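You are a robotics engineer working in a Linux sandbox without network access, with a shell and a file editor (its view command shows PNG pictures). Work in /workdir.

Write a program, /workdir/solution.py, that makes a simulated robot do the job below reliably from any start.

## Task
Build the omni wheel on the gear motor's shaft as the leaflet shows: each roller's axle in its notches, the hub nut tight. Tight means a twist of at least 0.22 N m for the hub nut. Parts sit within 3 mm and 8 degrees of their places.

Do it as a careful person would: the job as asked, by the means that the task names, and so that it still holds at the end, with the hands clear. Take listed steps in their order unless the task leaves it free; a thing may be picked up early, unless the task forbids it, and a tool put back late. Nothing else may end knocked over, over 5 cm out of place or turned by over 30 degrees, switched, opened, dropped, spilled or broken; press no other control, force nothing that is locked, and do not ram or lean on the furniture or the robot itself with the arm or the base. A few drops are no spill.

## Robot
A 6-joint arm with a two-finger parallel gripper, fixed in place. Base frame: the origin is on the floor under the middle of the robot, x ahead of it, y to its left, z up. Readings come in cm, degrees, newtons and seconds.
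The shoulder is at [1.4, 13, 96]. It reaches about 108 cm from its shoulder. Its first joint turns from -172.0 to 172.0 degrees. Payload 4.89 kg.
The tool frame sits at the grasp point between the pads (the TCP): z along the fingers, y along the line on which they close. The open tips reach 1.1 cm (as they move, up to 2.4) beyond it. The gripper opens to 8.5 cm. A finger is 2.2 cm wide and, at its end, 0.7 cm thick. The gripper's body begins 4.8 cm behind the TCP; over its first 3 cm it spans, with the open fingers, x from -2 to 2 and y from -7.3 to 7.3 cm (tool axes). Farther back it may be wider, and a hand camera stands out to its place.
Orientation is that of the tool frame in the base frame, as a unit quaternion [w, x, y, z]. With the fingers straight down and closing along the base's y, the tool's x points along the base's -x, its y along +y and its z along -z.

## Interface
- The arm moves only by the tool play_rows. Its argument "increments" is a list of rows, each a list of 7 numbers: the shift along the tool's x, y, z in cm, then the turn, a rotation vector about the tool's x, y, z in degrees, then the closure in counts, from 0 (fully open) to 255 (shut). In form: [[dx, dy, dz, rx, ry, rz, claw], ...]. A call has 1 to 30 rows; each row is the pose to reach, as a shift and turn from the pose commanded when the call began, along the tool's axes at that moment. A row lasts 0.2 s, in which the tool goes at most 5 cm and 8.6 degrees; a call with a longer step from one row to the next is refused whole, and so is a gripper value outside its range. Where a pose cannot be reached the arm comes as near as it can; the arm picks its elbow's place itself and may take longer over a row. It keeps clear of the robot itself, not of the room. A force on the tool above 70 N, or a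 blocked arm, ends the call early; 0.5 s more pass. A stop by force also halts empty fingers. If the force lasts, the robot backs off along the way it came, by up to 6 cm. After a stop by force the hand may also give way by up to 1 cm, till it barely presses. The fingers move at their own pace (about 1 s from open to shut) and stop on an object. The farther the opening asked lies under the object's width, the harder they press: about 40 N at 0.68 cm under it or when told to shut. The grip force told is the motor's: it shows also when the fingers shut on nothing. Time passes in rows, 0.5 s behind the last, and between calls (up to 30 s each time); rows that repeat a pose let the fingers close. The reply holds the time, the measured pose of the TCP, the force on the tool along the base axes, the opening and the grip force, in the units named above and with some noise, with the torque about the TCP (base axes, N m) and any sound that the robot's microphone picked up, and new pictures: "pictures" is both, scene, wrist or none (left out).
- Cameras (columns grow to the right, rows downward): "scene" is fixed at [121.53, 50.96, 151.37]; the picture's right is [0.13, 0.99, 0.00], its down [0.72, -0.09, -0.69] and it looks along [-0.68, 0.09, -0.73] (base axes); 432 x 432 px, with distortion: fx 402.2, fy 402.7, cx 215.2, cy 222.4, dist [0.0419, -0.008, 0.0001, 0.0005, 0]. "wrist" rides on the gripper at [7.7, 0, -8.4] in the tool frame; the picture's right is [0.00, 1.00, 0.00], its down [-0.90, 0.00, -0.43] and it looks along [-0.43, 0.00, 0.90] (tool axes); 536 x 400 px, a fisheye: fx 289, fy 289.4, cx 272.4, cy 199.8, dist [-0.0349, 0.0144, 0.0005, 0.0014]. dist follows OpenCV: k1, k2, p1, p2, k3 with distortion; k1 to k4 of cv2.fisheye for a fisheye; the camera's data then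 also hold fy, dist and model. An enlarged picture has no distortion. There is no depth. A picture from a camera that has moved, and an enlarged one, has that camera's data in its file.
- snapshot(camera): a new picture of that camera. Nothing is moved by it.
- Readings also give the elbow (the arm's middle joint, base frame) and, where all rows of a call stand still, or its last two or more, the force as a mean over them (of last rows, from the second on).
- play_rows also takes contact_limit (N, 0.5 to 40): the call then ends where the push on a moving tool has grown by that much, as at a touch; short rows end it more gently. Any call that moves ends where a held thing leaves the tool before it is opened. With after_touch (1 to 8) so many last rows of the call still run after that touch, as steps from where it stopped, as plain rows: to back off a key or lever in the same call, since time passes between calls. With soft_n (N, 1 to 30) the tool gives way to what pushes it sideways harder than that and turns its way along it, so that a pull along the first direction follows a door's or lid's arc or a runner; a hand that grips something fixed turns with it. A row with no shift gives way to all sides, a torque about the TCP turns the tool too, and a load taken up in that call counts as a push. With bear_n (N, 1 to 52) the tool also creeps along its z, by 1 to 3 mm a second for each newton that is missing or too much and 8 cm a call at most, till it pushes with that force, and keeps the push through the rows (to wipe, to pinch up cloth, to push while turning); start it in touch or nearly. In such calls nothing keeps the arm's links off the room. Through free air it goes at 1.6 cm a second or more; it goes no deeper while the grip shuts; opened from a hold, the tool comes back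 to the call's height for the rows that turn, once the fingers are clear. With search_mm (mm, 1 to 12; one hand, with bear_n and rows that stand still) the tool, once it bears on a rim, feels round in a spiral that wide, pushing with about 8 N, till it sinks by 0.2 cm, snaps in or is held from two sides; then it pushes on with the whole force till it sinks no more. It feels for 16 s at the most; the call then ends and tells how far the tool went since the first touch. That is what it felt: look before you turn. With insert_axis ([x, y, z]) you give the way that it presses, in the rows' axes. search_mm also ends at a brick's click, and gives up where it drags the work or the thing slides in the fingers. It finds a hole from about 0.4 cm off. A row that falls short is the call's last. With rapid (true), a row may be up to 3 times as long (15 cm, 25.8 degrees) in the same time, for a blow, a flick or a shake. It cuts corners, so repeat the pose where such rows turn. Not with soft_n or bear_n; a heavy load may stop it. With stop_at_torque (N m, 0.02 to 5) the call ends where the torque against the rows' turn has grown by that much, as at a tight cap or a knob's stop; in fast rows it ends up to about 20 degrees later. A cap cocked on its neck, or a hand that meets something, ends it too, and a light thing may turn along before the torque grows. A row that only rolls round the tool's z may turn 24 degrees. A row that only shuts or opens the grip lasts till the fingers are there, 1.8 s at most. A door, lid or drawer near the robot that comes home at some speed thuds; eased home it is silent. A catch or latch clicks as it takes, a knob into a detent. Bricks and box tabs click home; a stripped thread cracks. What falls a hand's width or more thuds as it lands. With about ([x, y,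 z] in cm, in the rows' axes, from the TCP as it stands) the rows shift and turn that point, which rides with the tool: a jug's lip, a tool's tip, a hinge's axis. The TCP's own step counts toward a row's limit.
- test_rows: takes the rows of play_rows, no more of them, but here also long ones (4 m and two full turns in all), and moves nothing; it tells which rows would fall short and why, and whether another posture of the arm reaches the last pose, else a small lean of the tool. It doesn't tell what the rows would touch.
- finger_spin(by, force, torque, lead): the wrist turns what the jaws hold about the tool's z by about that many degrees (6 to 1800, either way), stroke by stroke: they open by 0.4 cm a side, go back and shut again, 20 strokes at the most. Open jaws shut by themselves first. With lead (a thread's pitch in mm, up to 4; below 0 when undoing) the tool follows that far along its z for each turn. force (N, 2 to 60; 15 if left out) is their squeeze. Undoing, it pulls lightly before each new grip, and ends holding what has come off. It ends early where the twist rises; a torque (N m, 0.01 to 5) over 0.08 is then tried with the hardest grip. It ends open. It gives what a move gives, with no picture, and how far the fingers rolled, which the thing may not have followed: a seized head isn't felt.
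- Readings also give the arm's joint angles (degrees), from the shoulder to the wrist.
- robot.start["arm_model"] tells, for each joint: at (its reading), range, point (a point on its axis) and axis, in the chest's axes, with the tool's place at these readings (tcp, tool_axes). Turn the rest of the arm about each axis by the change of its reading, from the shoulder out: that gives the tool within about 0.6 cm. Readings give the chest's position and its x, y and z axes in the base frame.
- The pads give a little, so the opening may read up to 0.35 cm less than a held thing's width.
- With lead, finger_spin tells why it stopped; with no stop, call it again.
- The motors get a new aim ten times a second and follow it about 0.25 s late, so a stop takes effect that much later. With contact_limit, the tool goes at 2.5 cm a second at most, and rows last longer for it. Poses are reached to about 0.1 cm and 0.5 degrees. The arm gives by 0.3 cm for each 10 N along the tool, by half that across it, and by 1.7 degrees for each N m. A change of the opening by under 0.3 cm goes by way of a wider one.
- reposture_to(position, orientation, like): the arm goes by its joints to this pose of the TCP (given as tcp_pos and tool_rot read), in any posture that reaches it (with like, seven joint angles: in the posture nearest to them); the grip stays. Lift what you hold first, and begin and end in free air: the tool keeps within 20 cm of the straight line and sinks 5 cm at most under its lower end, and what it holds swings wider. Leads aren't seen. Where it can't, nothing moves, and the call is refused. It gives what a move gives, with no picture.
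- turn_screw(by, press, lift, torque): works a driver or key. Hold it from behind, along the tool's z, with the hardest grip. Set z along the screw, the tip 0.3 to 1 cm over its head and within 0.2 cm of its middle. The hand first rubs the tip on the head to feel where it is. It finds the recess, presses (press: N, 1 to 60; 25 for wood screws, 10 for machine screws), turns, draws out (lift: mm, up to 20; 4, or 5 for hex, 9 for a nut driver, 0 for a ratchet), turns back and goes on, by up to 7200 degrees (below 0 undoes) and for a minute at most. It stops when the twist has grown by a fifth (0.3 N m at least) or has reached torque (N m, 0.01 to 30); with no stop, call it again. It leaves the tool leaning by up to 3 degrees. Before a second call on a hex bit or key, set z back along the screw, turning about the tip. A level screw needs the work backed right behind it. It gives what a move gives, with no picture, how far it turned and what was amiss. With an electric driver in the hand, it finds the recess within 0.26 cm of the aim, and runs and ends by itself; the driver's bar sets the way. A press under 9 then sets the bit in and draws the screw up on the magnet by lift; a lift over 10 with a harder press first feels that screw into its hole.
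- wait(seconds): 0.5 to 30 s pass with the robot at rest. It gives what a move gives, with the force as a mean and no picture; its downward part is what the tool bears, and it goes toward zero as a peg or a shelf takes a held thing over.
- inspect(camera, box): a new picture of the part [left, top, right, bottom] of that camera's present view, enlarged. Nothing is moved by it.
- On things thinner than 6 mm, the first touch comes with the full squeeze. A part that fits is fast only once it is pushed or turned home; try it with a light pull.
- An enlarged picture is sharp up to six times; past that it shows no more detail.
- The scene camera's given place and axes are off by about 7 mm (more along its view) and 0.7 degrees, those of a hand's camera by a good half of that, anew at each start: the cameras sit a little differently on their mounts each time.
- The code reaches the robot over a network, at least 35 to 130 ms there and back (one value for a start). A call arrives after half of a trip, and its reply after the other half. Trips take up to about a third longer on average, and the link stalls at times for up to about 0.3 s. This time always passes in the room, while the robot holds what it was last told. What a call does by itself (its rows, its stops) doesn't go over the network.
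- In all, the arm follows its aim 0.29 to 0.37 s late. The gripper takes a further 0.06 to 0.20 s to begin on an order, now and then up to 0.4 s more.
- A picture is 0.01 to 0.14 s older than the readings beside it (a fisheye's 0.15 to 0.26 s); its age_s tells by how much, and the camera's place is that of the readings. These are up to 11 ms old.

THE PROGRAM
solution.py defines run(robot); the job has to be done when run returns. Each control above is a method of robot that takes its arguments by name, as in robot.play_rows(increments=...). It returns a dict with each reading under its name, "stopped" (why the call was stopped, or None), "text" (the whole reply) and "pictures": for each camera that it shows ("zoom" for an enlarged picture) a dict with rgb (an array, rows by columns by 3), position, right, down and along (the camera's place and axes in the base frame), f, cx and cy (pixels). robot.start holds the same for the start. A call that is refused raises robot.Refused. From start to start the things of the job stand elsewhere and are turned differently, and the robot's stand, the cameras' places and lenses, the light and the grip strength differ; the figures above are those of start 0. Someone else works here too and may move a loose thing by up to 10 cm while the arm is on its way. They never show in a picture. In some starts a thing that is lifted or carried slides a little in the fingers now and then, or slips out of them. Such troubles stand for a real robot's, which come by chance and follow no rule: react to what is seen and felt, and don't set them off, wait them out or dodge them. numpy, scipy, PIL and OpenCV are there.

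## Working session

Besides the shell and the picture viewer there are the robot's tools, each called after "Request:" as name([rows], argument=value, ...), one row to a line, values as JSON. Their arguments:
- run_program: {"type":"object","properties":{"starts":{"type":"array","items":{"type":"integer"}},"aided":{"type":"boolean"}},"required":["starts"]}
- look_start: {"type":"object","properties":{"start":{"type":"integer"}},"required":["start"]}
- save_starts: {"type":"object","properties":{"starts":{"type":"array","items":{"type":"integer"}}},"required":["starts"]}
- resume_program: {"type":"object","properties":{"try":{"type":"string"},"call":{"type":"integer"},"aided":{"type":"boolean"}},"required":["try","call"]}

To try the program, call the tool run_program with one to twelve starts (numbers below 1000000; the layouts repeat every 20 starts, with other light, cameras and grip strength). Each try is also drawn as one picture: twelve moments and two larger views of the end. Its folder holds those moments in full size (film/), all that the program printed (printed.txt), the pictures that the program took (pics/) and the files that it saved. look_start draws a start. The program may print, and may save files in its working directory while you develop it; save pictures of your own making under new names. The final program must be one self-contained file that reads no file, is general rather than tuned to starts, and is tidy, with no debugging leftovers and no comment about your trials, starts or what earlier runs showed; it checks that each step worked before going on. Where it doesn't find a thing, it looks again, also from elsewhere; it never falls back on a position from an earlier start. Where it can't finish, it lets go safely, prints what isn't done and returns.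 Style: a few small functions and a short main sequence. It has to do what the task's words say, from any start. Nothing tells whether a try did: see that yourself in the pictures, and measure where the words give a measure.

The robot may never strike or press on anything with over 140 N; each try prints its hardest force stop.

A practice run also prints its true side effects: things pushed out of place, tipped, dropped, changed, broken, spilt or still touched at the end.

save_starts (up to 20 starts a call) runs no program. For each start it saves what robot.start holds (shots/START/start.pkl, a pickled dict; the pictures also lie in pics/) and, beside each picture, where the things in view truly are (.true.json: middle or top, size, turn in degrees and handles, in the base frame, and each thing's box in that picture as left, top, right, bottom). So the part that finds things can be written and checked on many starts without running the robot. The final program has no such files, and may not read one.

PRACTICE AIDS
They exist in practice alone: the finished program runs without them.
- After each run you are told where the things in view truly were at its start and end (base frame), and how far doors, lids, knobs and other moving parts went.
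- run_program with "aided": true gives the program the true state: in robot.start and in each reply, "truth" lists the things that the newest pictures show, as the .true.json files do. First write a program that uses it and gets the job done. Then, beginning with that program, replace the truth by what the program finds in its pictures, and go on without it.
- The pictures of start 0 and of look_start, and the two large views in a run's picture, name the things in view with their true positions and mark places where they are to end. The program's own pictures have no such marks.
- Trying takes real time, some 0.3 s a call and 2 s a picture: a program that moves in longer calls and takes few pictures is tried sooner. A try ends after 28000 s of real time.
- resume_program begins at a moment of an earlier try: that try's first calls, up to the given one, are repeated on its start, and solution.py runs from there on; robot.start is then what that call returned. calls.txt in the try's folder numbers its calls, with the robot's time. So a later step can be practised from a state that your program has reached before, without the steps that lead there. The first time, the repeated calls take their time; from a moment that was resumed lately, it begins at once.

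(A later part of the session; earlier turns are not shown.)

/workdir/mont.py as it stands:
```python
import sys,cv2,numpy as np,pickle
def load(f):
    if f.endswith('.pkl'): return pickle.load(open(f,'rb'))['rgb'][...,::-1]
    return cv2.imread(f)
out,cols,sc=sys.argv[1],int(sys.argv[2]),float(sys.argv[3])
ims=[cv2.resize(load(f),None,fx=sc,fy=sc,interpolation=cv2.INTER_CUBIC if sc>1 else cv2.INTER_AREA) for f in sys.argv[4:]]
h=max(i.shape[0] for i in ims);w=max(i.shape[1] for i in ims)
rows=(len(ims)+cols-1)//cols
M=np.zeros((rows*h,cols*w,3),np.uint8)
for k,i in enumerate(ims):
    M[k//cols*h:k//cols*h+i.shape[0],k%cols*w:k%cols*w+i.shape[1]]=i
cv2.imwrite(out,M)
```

Request:
run_program(starts=[300,301,302,303,304,305,306,307,308,309,310,311])

```text
start 300: the program ran to its end; ended at 872 s after 448 calls; force stops 0; side effects: none; picture: runs/039_start300/film.png
truly, at the start (base frame, cm): notched hub middle [37.0, 71.1, 75.5], turned -128.0 degrees; hub cover middle [72.7, 74.7, 74.9], turned -103.0 degrees; roller middle [52.5, 59.0, 75.3], turned -148.0 degrees; roller middle [43.8, 48.7, 76.1], turned -30.0 degrees; roller middle [27.2, 52.4, 75.3], turned -21.0 degrees; roller middle [75.6, 62.0, 75.3], turned -54.0 degrees; roller middle [56.7, 74.0, 75.3], turned -42.0 degrees; roller middle [85.2, 51.3, 75.3], turned 52.0 degrees; hub nut middle [72.1, 47.1, 74.8], turned -109.0 degrees; thumb nut middle [18.5, 51.8, 74.8], turned -90.0 degrees; thumb nut middle [18.5, 57.8, 74.8], turned -90.0 degrees; stereo camera middle [8.5, 51.3, 75.3], turned 0.0 degrees; stop cap middle [9.5, 57.8, 75.2], turned 0.0 degrees; thumb nut middle [18.5, 63.8, 74.8], turned -90.0 degrees; roller board middle [49.6, 52.2, 74.5], turned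 4.0 degrees; camera mast middle [-3.2, 52.3, 79.9], turned 0.0 degrees
truly, at the end (base frame, cm): notched hub middle [53.0, 66.8, 83.1], turned -179.0 degrees; hub cover middle [53.0, 66.8, 83.7], turned -119.0 degrees; roller middle [50.0, 72.0, 82.4], turned 121.0 degrees; roller middle [50.2, 61.5, 82.4], turned -119.0 degrees; roller middle [59.0, 67.0, 82.4], turned 1.0 degrees; roller middle [55.9, 72.1, 82.4], turned -120.0 degrees; roller middle [47.0, 66.7, 82.4], turned 1.0 degrees; roller middle [56.1, 61.6, 82.4], turned 121.0 degrees; hub nut middle [53.0, 66.8, 85.5], turned -106.0 degrees; roller board middle [49.6, 52.2, 74.5], turned 4.0 degrees; leaflet middle [54.5, 98.0, 87.3], turned 10.0 degrees; laser scanner middle [19.5, 72.8, 75.9], turned 0.0 degrees; thumb nut middle [18.5, 63.8, 74.8], turned -90.0 degrees
Setback: the fingers missed the roller.
Done: the wheel is built and its nut is tight.

start 301: the program ran to its end; ended at 1225 s after 647 calls; force stops 0; side effects: none; picture: runs/039_start301/film.png
truly, at the start (base frame, cm): notched hub middle [33.1, 67.8, 75.5], turned -161.0 degrees; hub cover middle [77.0, 72.8, 74.9], turned 75.0 degrees; roller middle [26.4, 49.7, 75.3], turned -69.0 degrees; roller middle [60.6, 61.2, 75.3], turned -52.0 degrees; roller middle [42.9, 52.9, 76.2], turned -93.0 degrees; roller middle [58.3, 48.0, 76.1], turned 33.0 degrees; roller middle [57.7, 69.1, 75.9], turned 98.0 degrees; roller middle [48.4, 76.5, 75.3], turned 84.0 degrees; hub nut middle [78.8, 56.6, 74.8], turned 12.0 degrees; thumb nut middle [18.5, 51.8, 74.8], turned -90.0 degrees; thumb nut middle [18.5, 57.8, 74.8], turned -90.0 degrees; thumb nut middle [18.5, 63.8, 74.8], turned -90.0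 degrees; stereo camera middle [8.5, 51.3, 75.3], turned 0.0 degrees; stop cap middle [9.5, 57.8, 75.2], turned 0.0 degrees; roller board middle [54.8, 51.5, 74.5], turned -3.0 degrees; laser scanner middle [19.5, 72.8, 75.9], turned 0.0 degrees
truly, at the end (base frame, cm): notched hub middle [53.0, 66.8, 83.1], turned -120.0 degrees; hub cover middle [53.0, 66.8, 83.7], turned 60.0 degrees; roller middle [47.0, 66.8, 82.4], turned 0.0 degrees; roller middle [56.0, 61.6, 82.4], turned -61.0 degrees; roller middle [56.1, 72.0, 82.4], turned 60.0 degrees; roller middle [49.9, 61.7, 82.4], turned -120.0 degrees; roller middle [50.0, 72.0, 82.4], turned -60.0 degrees; roller middle [59.0, 66.7, 82.4], turned 180.0 degrees; hub nut middle [53.0, 66.8, 85.5], turned 33.0 degrees; roller board middle [54.8, 51.5, 74.5], turned -3.0 degrees; leaflet middle [54.9, 94.0, 87.3], turned 0.0 degrees; laser scanner middle [19.5, 72.8, 75.9], turned 0.0 degrees; thumb nut middle [18.5, 63.8, 74.8], turned -90.0 degrees
Setback: the arm was stopped: stopped in row 1: the held thing left the tool.
Setback: the arm was stopped: stopped in row 3: the held thing left the tool.
Setback: the fingers missed the hub.
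Setback: the arm was stopped: stopped in row 1: the held thing left the tool.
Done: the wheel is built and its nut is tight.

start 302: the program ran to its end; ended at 876 s after 437 calls; force stops 0; side effects: none; picture: runs/039_start302/film.png
truly, at the start (base frame, cm): notched hub middle [22.9, 67.1, 75.5], turned 25.0 degrees; hub cover middle [72.5, 58.9, 74.9], turned -116.0 degrees; roller middle [24.9, 44.0, 76.1], turned 75.0 degrees; roller middle [46.3, 58.2, 75.9], turned -163.0 degrees; roller middle [55.0, 66.4, 75.3], turned 130.0 degrees; roller middle [38.2, 62.2, 75.9], turned -71.0 degrees; roller middle [48.2, 43.7, 76.1], turned -76.0 degrees; roller middle [37.0, 70.1, 75.3], turned -142.0 degrees; hub nut middle [55.8, 57.1, 74.8], turned 68.0 degrees
truly, at the end (base frame, cm): notched hub middle [43.0, 61.8, 83.1], turned 60.0 degrees; hub cover middle [43.0, 61.8, 83.7], turned -120.0 degrees; roller middle [40.0, 56.6, 82.4], turned -120.0 degrees; roller middle [46.0, 56.6, 82.4], turned 120.0 degrees; roller middle [48.9, 61.8, 82.4], turned 180.0 degrees; roller middle [40.0, 66.9, 82.4], turned -60.0 degrees; roller middle [46.0, 66.9, 82.4], turned -120.0 degrees; roller middle [37.0, 61.8, 82.4], turned 180.0 degrees; hub nut middle [43.0, 61.8, 85.5], turned 87.0 degrees; roller board middle [37.5, 47.0, 74.5], turned 0.0 degrees; leaflet middle [47.7, 91.0, 87.3], turned -4.0 degrees; laser scanner middle [9.5, 67.8, 75.9], turned 0.0 degrees; thumb nut middle [8.5, 58.8, 74.8], turned -90.0 degrees
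Done: the wheel is built and its nut is tight.

start 303: the program ran to its end; ended at 922 s after 468 calls; force stops 0; side effects: none; picture: runs/039_start303/film.png
truly, at the start (base frame, cm): notched hub middle [33.3, 71.1, 75.5], turned 30.0 degrees; hub cover middle [73.5, 73.5, 74.9], turned -44.0 degrees; roller middle [61.6, 60.6, 75.3], turned 170.0 degrees; roller middle [42.2, 47.5, 75.7], turned -12.0 degrees; roller middle [50.1, 49.5, 76.1], turned -72.0 degrees; roller middle [24.4, 49.7, 75.3], turned -37.0 degrees; roller middle [50.7, 62.8, 75.9], turned -124.0 degrees; roller middle [89.0, 57.8, 75.3], turned -139.0 degrees; hub nut middle [77.1, 59.6, 74.8], turned 145.0 degrees; thumb nut middle [18.5, 51.8, 74.8], turned -90.0 degrees; roller board middle [49.0, 52.5, 74.5], turned 0.0 degrees; thumb nut middle [18.5, 57.8, 74.8], turned -90.0 degrees; stereo camera middle [8.5, 51.3, 75.3], turned 0.0 degrees
truly, at the end (base frame, cm): notched hub middle [53.0, 66.8, 83.1], turned 0.0 degrees; hub cover middle [53.0, 66.8, 83.7], turned -60.0 degrees; roller middle [47.0, 66.7, 82.4], turned 179.0 degrees; roller middle [50.0, 61.5, 82.4], turned -120.0 degrees; roller middle [56.1, 71.9, 82.4], turned -120.0 degrees; roller middle [59.0, 66.8, 82.4], turned 0.0 degrees; roller middle [50.0, 72.0, 82.4], turned -60.0 degrees; roller middle [56.0, 61.6, 82.4], turned 120.0 degrees; hub nut middle [53.0, 66.8, 85.5], turned 125.0 degrees; roller board middle [49.0, 52.5, 74.5], turned 0.0 degrees; leaflet middle [50.5, 98.1, 87.3], turned 5.0 degrees; laser scanner middle [19.5, 72.8, 75.9], turned 0.0 degrees
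Setback: the fingers missed the cover.
Done: the wheel is built and its nut is tight.

start 304: the program ran to its end; ended at 1122 s after 564 calls; force stops 0; side effects: none; picture: runs/039_start304/film.png
truly, at the start (base frame, cm): notched hub middle [32.2, 64.8, 75.5], turned -178.0 degrees; hub cover middle [72.0, 69.5, 74.9], turned -87.0 degrees; roller middle [24.9, 48.2, 75.3], turned -42.0 degrees; roller middle [44.2, 66.3, 75.3], turned -51.0 degrees; roller middle [47.3, 57.6, 75.7], turned 76.0 degrees; roller middle [64.5, 62.8, 75.4], turned -175.0 degrees; roller middle [58.4, 71.0, 75.3], turned -118.0 degrees; roller middle [71.9, 50.9, 75.3], turned 89.0 degrees; hub nut middle [84.4, 52.6, 74.8], turned 5.0 degrees
truly, at the end (base frame, cm): notched hub middle [53.0, 61.8, 83.1], turned 119.0 degrees; hub cover middle [53.0, 61.8, 83.7], turned -121.0 degrees; roller middle [59.0, 61.7, 82.4], turned -1.0 degrees; roller middle [47.1, 61.8, 82.4], turned -1.0 degrees; roller middle [50.0, 67.0, 82.4], turned 119.0 degrees; roller middle [55.9, 56.6, 82.4], turned 119.0 degrees; roller middle [49.9, 56.7, 82.4], turned 59.0 degrees; roller middle [56.1, 66.9, 82.4], turned 59.0 degrees; hub nut middle [53.0, 61.8, 85.5], turned 13.0 degrees; roller board middle [49.0, 47.5, 74.5], turned 0.0 degrees; leaflet middle [45.8, 90.2, 87.3], turned 7.0 degrees; laser scanner middle [19.5, 67.8, 75.9], turned 0.0 degrees
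Setback: the fingers missed the roller.
Setback: the arm was stopped: stopped in row 3: the held thing left the tool.
Done: the wheel is built and its nut is tight.

start 305: the program ran to its end; ended at 856 s after 423 calls; force stops 0; side effects: none; picture: runs/039_start305/film.png
truly, at the start (base frame, cm): notched hub middle [42.2, 67.9, 75.5], turned -2.0 degrees; hub cover middle [74.7, 67.2, 74.9], turned -107.0 degrees; roller middle [30.6, 48.1, 75.3], turned -150.0 degrees; roller middle [36.7, 55.8, 75.3], turned -178.0 degrees; roller middle [51.0, 47.5, 76.1], turned 0.0 degrees; roller middle [80.1, 48.4, 75.3], turned -87.0 degrees; roller middle [58.2, 72.9, 75.3], turned 45.0 degrees; roller middle [66.1, 53.9, 75.3], turned 15.0 degrees; hub nut middle [90.7, 57.5, 74.8], turned 39.0 degrees
truly, at the end (base frame, cm): notched hub middle [58.0, 61.8, 83.1], turned -59.0 degrees; hub cover middle [58.0, 61.8, 83.7], turned -119.0 degrees; roller middle [55.1, 56.5, 82.4], turned 61.0 degrees; roller middle [60.9, 67.0, 82.4], turned 60.0 degrees; roller middle [61.1, 56.7, 82.4], turned -59.0 degrees; roller middle [64.0, 61.8, 82.4], turned 1.0 degrees; roller middle [54.9, 66.9, 82.4], turned -59.0 degrees; roller middle [52.0, 61.7, 82.4], turned 1.0 degrees; hub nut middle [58.0, 61.8, 85.5], turned 16.0 degrees; roller board middle [54.0, 47.5, 74.5], turned 0.0 degrees; leaflet middle [66.8, 90.2, 87.3], turned 5.0 degrees; laser scanner middle [24.5, 67.8, 75.9], turned 0.0 degrees; thumb nut middle [23.5, 58.8, 74.8], turned -90.0 degrees
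Done: the wheel is built and its nut is tight.

start 306: the program ran to its end; ended at 816 s after 435 calls; force stops 0; side effects: none; picture: runs/039_start306/film.png
truly, at the start (base frame, cm): notched hub middle [69.1, 28.5, 75.5], turned 86.0 degrees; hub cover middle [97.2, 0.6, 74.9], turned -177.0 degrees; roller middle [52.0, 23.9, 75.3], turned -49.0 degrees; roller middle [76.6, 10.3, 75.9], turned -60.0 degrees; roller middle [52.1, 19.9, 75.3], turned -29.0 degrees; roller middle [61.1, 9.7, 76.2], turned -81.0 degrees; roller middle [79.4, 2.7, 75.5], turned 134.0 degrees; roller middle [88.9, -13.2, 75.3], turned -57.0 degrees; hub nut middle [91.5, 15.4, 74.8], turned 102.0 degrees; camera mast middle [31.2, 42.8, 79.9], turned -45.0 degrees; antenna middle [27.4, 46.5, 79.2], turned -135.0 degrees; stereo camera middle [38.7, 33.8, 75.3], turned -45.0 degrees; stop cap middle [44.1, 37.7, 75.2], turned -45.0 degrees; long spacer middle [21.1, 52.9, 77.3], turned -45.0 degrees; thumb nut middle [46.2, 27.1, 74.8], turned -135.0 degrees; long spacer middle [17.9, 56.1, 77.3], turned -45.0 degrees
truly, at the end (base frame, cm): notched hub middle [81.2, 13.3, 83.1], turned 75.0 degrees; hub cover middle [81.2, 13.3, 83.7], turned -165.0 degrees; roller middle [75.4, 11.7, 82.4], turned -165.0 degrees; roller middle [76.9, 17.5, 82.4], turned -45.0 degrees; roller middle [86.9, 14.8, 82.4], turned -165.0 degrees; roller middle [82.7, 19.0, 82.4], turned -105.0 degrees; roller middle [79.7, 7.4, 82.4], turned 75.0 degrees; roller middle [85.3, 9.0, 82.4], turned -45.0 degrees; hub nut middle [81.2, 13.3, 85.5], turned 49.0 degrees; roller board middle [69.5, 5.0, 74.5], turned -45.0 degrees; leaflet middle [100.9, 37.2, 87.3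], turned -43.0 degrees; laser scanner middle [61.7, 41.2, 75.9], turned -45.0 degrees; thumb nut middle [54.7, 35.6, 74.8], turned -135.0 degrees
Done: the wheel is built and its nut is tight.

start 307: the program ran to its end; ended at 759 s after 367 calls; force stops 0; side effects: none; picture: runs/039_start307/film.png
truly, at the start (base frame, cm): notched hub middle [28.1, 75.7, 75.5], turned -178.0 degrees; hub cover middle [58.8, 72.5, 74.9], turned 96.0 degrees; roller middle [22.8, 54.8, 76.1], turned -87.0 degrees; roller middle [45.1, 81.0, 75.3], turned 1.0 degrees; roller middle [17.1, 68.1, 75.3], turned 10.0 degrees; roller middle [76.6, 62.8, 75.3], turned 80.0 degrees; roller middle [50.4, 51.3, 75.3], turned -73.0 degrees; roller middle [37.3, 55.5, 76.1], turned -3.0 degrees; hub nut middle [67.5, 60.1, 74.8], turned 138.0 degrees
truly, at the end (base frame, cm): notched hub middle [43.0, 71.8, 83.1], turned -180.0 degrees; hub cover middle [43.0, 71.8, 83.7], turned 120.0 degrees; roller middle [46.0, 77.0, 82.4], turned 60.0 degrees; roller middle [36.9, 71.8, 82.4], turned 0.0 degrees; roller middle [40.0, 77.0, 82.4], turned -60.0 degrees; roller middle [49.0, 71.8, 82.4], turned -180.0 degrees; roller middle [46.0, 66.7, 82.4], turned -60.0 degrees; roller middle [40.1, 66.6, 82.4], turned 60.0 degrees; hub nut middle [43.0, 71.8, 85.5], turned 128.0 degrees; roller board middle [40.4, 58.1, 74.5], turned 2.0 degrees; leaflet middle [49.8, 101.1, 87.3], turned -15.0 degrees; laser scanner middle [9.5, 77.8, 75.9], turned 0.0 degrees; thumb nut middle [8.5, 68.8, 74.8], turned -90.0 degrees
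Done: the wheel is built and its nut is tight.

start 308: the program ran to its end; ended at 792 s after 415 calls; force stops 0; side effects: none; picture: runs/039_start308/film.png
truly, at the start (base frame, cm): notched hub middle [38.0, 68.6, 75.5], turned -86.0 degrees; hub cover middle [76.7, 64.0, 74.9], turned 171.0 degrees; roller middle [32.6, 52.6, 75.3], turned 155.0 degrees; roller middle [58.0, 45.2, 76.1], turned 34.0 degrees; roller middle [50.8, 59.2, 75.4], turned 83.0 degrees; roller middle [42.9, 49.9, 76.2], turned -142.0 degrees; roller middle [60.9, 56.8, 75.9], turned -86.0 degrees; roller middle [91.9, 56.2, 75.3], turned 109.0 degrees; hub nut middle [57.0, 74.8, 74.8], turned -29.0 degrees; camera mast middle [1.8, 47.3, 79.9], turned 0.0 degrees; stop cap middle [14.5, 52.8, 75.2], turned 0.0 degrees; thumb nut middle [23.5, 52.8, 74.8], turned -90.0 degrees; thumb nut middle [23.5, 58.8, 74.8], turned -90.0 degrees; thumb nut middle [23.5, 46.8, 74.8], turned -90.0 degrees; stereo camera middle [13.5, 46.3, 75.3], turned 0.0 degrees; laser scanner middle [24.5, 67.8, 75.9], turned 0.0 degrees
truly, at the end (base frame, cm): notched hub middle [58.0, 61.8, 83.1], turned -120.0 degrees; hub cover middle [58.0, 61.8, 83.7], turned -180.0 degrees; roller middle [61.0, 56.6, 82.4], turned 120.0 degrees; roller middle [55.0, 56.6, 82.4], turned -120.0 degrees; roller middle [52.0, 61.7, 82.4], turned -180.0 degrees; roller middle [64.1, 61.9, 82.4], turned -180.0 degrees; roller middle [55.0, 66.9, 82.4], turned -60.0 degrees; roller middle [60.9, 67.0, 82.4], turned 60.0 degrees; hub nut middle [58.0, 61.8, 85.5], turned -58.0 degrees; roller board middle [57.8, 48.5, 74.5], turned 2.0 degrees; leaflet middle [60.6, 90.9, 87.3], turned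 5.0 degrees; laser scanner middle [24.5, 67.8, 75.9], turned 0.0 degrees; thumb nut middle [23.5, 58.8, 74.8], turned -90.0 degrees
Done: the wheel is built and its nut is tight.

start 309: the program ran to its end; ended at 876 s after 462 calls; force stops 0; side effects: none; picture: runs/039_start309/film.png
truly, at the start (base frame, cm): notched hub middle [31.1, 56.6, 75.5], turned -13.0 degrees; hub cover middle [73.2, 61.5, 74.9], turned -89.0 degrees; roller middle [46.0, 46.8, 75.3], turned 68.0 degrees; roller middle [45.5, 64.7, 75.3], turned -116.0 degrees; roller middle [20.3, 40.5, 75.3], turned 57.0 degrees; roller middle [60.0, 59.2, 75.3], turned -6.0 degrees; roller middle [52.5, 43.0, 76.2], turned -27.0 degrees; roller middle [67.2, 36.2, 75.3], turned -65.0 degrees; hub nut middle [62.6, 50.6, 74.8], turned 148.0 degrees; laser scanner middle [14.5, 62.8, 75.9], turned 0.0 degrees; top deck middle [-1.2, 61.8, 76.7], turned 0.0 degrees; thumb nut middle [13.5, 53.8, 74.8], turned -90.0 degrees; stop cap middle [4.5, 47.8, 75.2], turned 0.0 degrees; thumb nut middle [13.5, 47.8, 74.8], turned -90.0 degrees; camera mast middle [-8.2, 42.3, 79.9], turned 0.0 degrees; thumb nut middle [13.5, 41.8, 74.8], turned -90.0 degrees
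truly, at the end (base frame, cm): notched hub middle [48.0, 56.8, 83.1], turned -60.0 degrees; hub cover middle [48.0, 56.8, 83.7], turned -60.0 degrees; roller middle [50.9, 62.0, 82.4], turned 60.0 degrees; roller middle [44.9, 61.9, 82.4], turned -60.0 degrees; roller middle [42.1, 56.7, 82.4], turned 0.0 degrees; roller middle [54.0, 56.8, 82.4], turned 0.0 degrees; roller middle [45.0, 51.7, 82.4], turned -120.0 degrees; roller middle [51.0, 51.6, 82.4], turned -60.0 degrees; hub nut middle [48.0, 56.8, 85.5], turned 121.0 degrees; roller board middle [47.3, 41.4, 74.5], turned 4.0 degrees; leaflet middle [50.5, 87.9, 87.3], turned -10.0 degrees; laser scanner middle [14.5, 62.8, 75.9], turned 0.0 degrees
Setback: the arm was stopped: stopped in row 1: the held thing left the tool.
Done: the wheel is built and its nut is tight.

start 310: the program ran to its end; ended at 753 s after 365 calls; force stops 0; side effects: none; picture: runs/039_start310/film.png
truly, at the start (base frame, cm): notched hub middle [44.7, 61.4, 75.5], turned -34.0 degrees; hub cover middle [71.8, 29.6, 74.9], turned -152.0 degrees; roller middle [47.4, 43.4, 75.3], turned -131.0 degrees; roller middle [27.5, 52.5, 75.3], turned -114.0 degrees; roller middle [57.9, 21.5, 75.3], turned 113.0 degrees; roller middle [45.2, 32.5, 76.1], turned 142.0 degrees; roller middle [65.2, 17.7, 75.3], turned 134.0 degrees; roller middle [61.3, 31.7, 75.3], turned 127.0 degrees; hub nut middle [81.4, 18.1, 74.8], turned 8.0 degrees; thumb nut middle [21.4, 58.9, 74.8], turned -135.0 degrees; thumb nut middle [25.7, 63.1, 74.8], turned -135.0 degrees; stereo camera middle [14.0, 65.6, 75.3], turned -45.0 degrees; stop cap middle [19.3, 69.5, 75.2], turned -45.0 degrees; thumb nut middle [29.9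, 67.4, 74.8], turned -135.0 degrees; camera mast middle [6.4, 74.6, 79.9], turned -45.0 degrees; laser scanner middle [37.0, 73.0, 75.9], turned -45.0 degrees
truly, at the end (base frame, cm): notched hub middle [56.4, 45.1, 83.1], turned -45.0 degrees; hub cover middle [56.4, 45.1, 83.7], turned -165.0 degrees; roller middle [52.2, 49.3, 82.4], turned -45.0 degrees; roller middle [57.9, 50.9, 82.4], turned 75.0 degrees; roller middle [50.6, 43.5, 82.4], turned -165.0 degrees; roller middle [54.9, 39.3, 82.4], turned 75.0 degrees; roller middle [62.2, 46.6, 82.4], turned -164.0 degrees; roller middle [60.7, 40.9, 82.4], turned 136.0 degrees; hub nut middle [56.4, 45.1, 85.5], turned 19.0 degrees; roller board middle [44.0, 35.8, 74.5], turned -42.0 degrees; leaflet middle [78.1, 60.8, 87.3], turned -54.0 degrees; laser scanner middle [37.0, 73.0, 75.9], turned -45.0 degrees
Done: the wheel is built and its nut is tight.

start 311: the program ran to its end; ended at 911 s after 462 calls; force stops 0; side effects: none; picture: runs/039_start311/film.png
truly, at the start (base frame, cm): notched hub middle [32.4, 62.7, 75.5], turned 92.0 degrees; hub cover middle [68.8, 63.1, 74.9], turned -64.0 degrees; roller middle [25.0, 45.9, 75.3], turned -74.0 degrees; roller middle [40.0, 47.5, 76.1], turned 0.0 degrees; roller middle [47.4, 62.1, 75.8], turned -93.0 degrees; roller middle [51.3, 55.3, 75.5], turned -15.0 degrees; roller middle [76.1, 45.5, 75.3], turned 43.0 degrees; roller middle [48.1, 44.2, 76.1], turned 167.0 degrees; hub nut middle [90.1, 60.3, 74.8], turned 158.0 degrees
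truly, at the end (base frame, cm): notched hub middle [53.0, 61.8, 83.1], turned 59.0 degrees; hub cover middle [53.0, 61.8, 83.7], turned -61.0 degrees; roller middle [59.0, 61.7, 82.4], turned -1.0 degrees; roller middle [47.0, 61.8, 82.4], turned -1.0 degrees; roller middle [50.0, 67.0, 82.4], turned -61.0 degrees; roller middle [55.8, 56.5, 82.4], turned -61.0 degrees; roller middle [56.1, 67.0, 82.4], turned 59.0 degrees; roller middle [49.9, 56.7, 82.4], turned 59.0 degrees; hub nut middle [53.0, 61.8, 85.5], turned 125.0 degrees; roller board middle [49.0, 47.5, 74.5], turned 0.0 degrees; leaflet middle [43.9, 90.3, 87.3], turned 18.0 degrees; laser scanner middle [19.5, 67.8, 75.9], turned 0.0 degrees; thumb nut middle [18.5, 58.8, 74.8], turned -90.0 degrees
Setback: the arm was stopped: stopped in row 6: the held thing left the tool.
Done: the wheel is built and its nut is tight.
```

View /workdir/runs/039_start301/film.png

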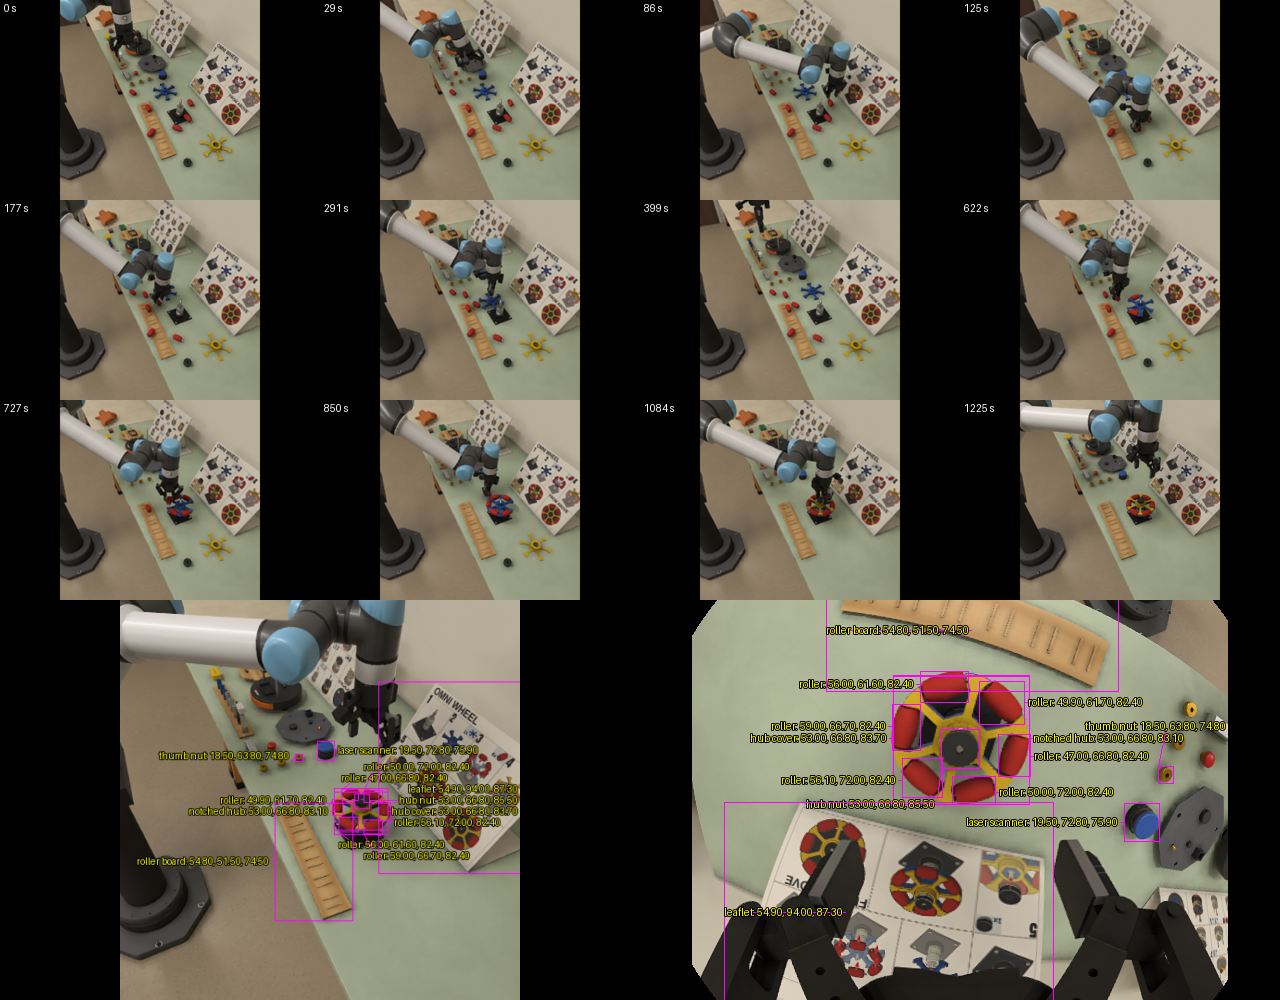

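```bash
cd /workdir; ls runs/039_start301 runs/039_start301/film; ls runs/039_start301/pics | tail -4; for s in 300 301 302 303 304 305 306 307 308 309 310 311; do echo == $s; grep -n "finger_spin" runs/039_start$s/calls.txt | cut -c1-220; done | head -60
```

```text
runs/039_start301:
calls.txt
film
film.png
pics
printed.txt
solution.py

runs/039_start301/film:
00_0s.png
01_29s.png
02_86s.png
03_125s.png
04_177s.png
05_291s.png
06_399s.png
07_622s.png
08_727s.png
09_850s.png
10_1084s.png
11_1225s.png
703_zoom.json
703_zoom.png
705_zoom.json
705_zoom.png
== 300
425:425 738.8 s finger_spin
429:429 808.9 s finger_spin
433:433 840.0 s finger_spin
437:437 857.1 s finger_spin
== 301
624:624 1084.3 s finger_spin
628:628 1153.9 s finger_spin
632:632 1191.8 s finger_spin
636:636 1209.0 s finger_spin
== 302
414:414 743.6 s finger_spin
418:418 813.3 s finger_spin
422:422 843.4 s finger_spin
426:426 860.3 s finger_spin
== 303
445:445 788.8 s finger_spin
449:449 858.6 s finger_spin
453:453 889.0 s finger_spin
457:457 906.1 s finger_spin
== 304
541:541 987.9 s finger_spin
545:545 1057.6 s finger_spin
549:549 1088.1 s finger_spin
553:553 1105.3 s finger_spin
== 305
400:400 722.6 s finger_spin
404:404 792.3 s finger_spin
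408:408 823.2 s finger_spin
412:412 840.5 s finger_spin
== 306
412:412 686.1 s finger_spin
416:416 755.9 s finger_spin
420:420 785.3 s finger_spin
424:424 801.8 s finger_spin
== 307
344:344 625.1 s finger_spin
348:348 695.2 s finger_spin
352:352 726.7 s finger_spin
356:356 744.2 s finger_spin
== 308
392:392 663.1 s finger_spin
396:396 732.4 s finger_spin
400:400 761.2 s finger_spin
404:404 778.1 s finger_spin
== 309
439:439 747.3 s finger_spin
443:443 814.9 s finger_spin
447:447 844.7 s finger_spin
451:451 860.9 s finger_spin
== 310
342:342 616.2 s finger_spin
346:346 688.0 s finger_spin
350:350 719.4 s finger_spin
354:354 737.1 s finger_spin
== 311
439:439 775.4 s finger_spin
443:443 847.9 s finger_spin
447:447 878.8 s finger_spin
451:451 896.1 s finger_spin
```

```bash
cd /workdir; python3 mont.py v/end39.png 4 0.55 $(for s in 300 301 302 303 304 305 306 307 308 309 310 311; do ls runs/039_start$s/pics/*_zoom.png | sort -V | tail -1; done)
```

```text
(no output)
```

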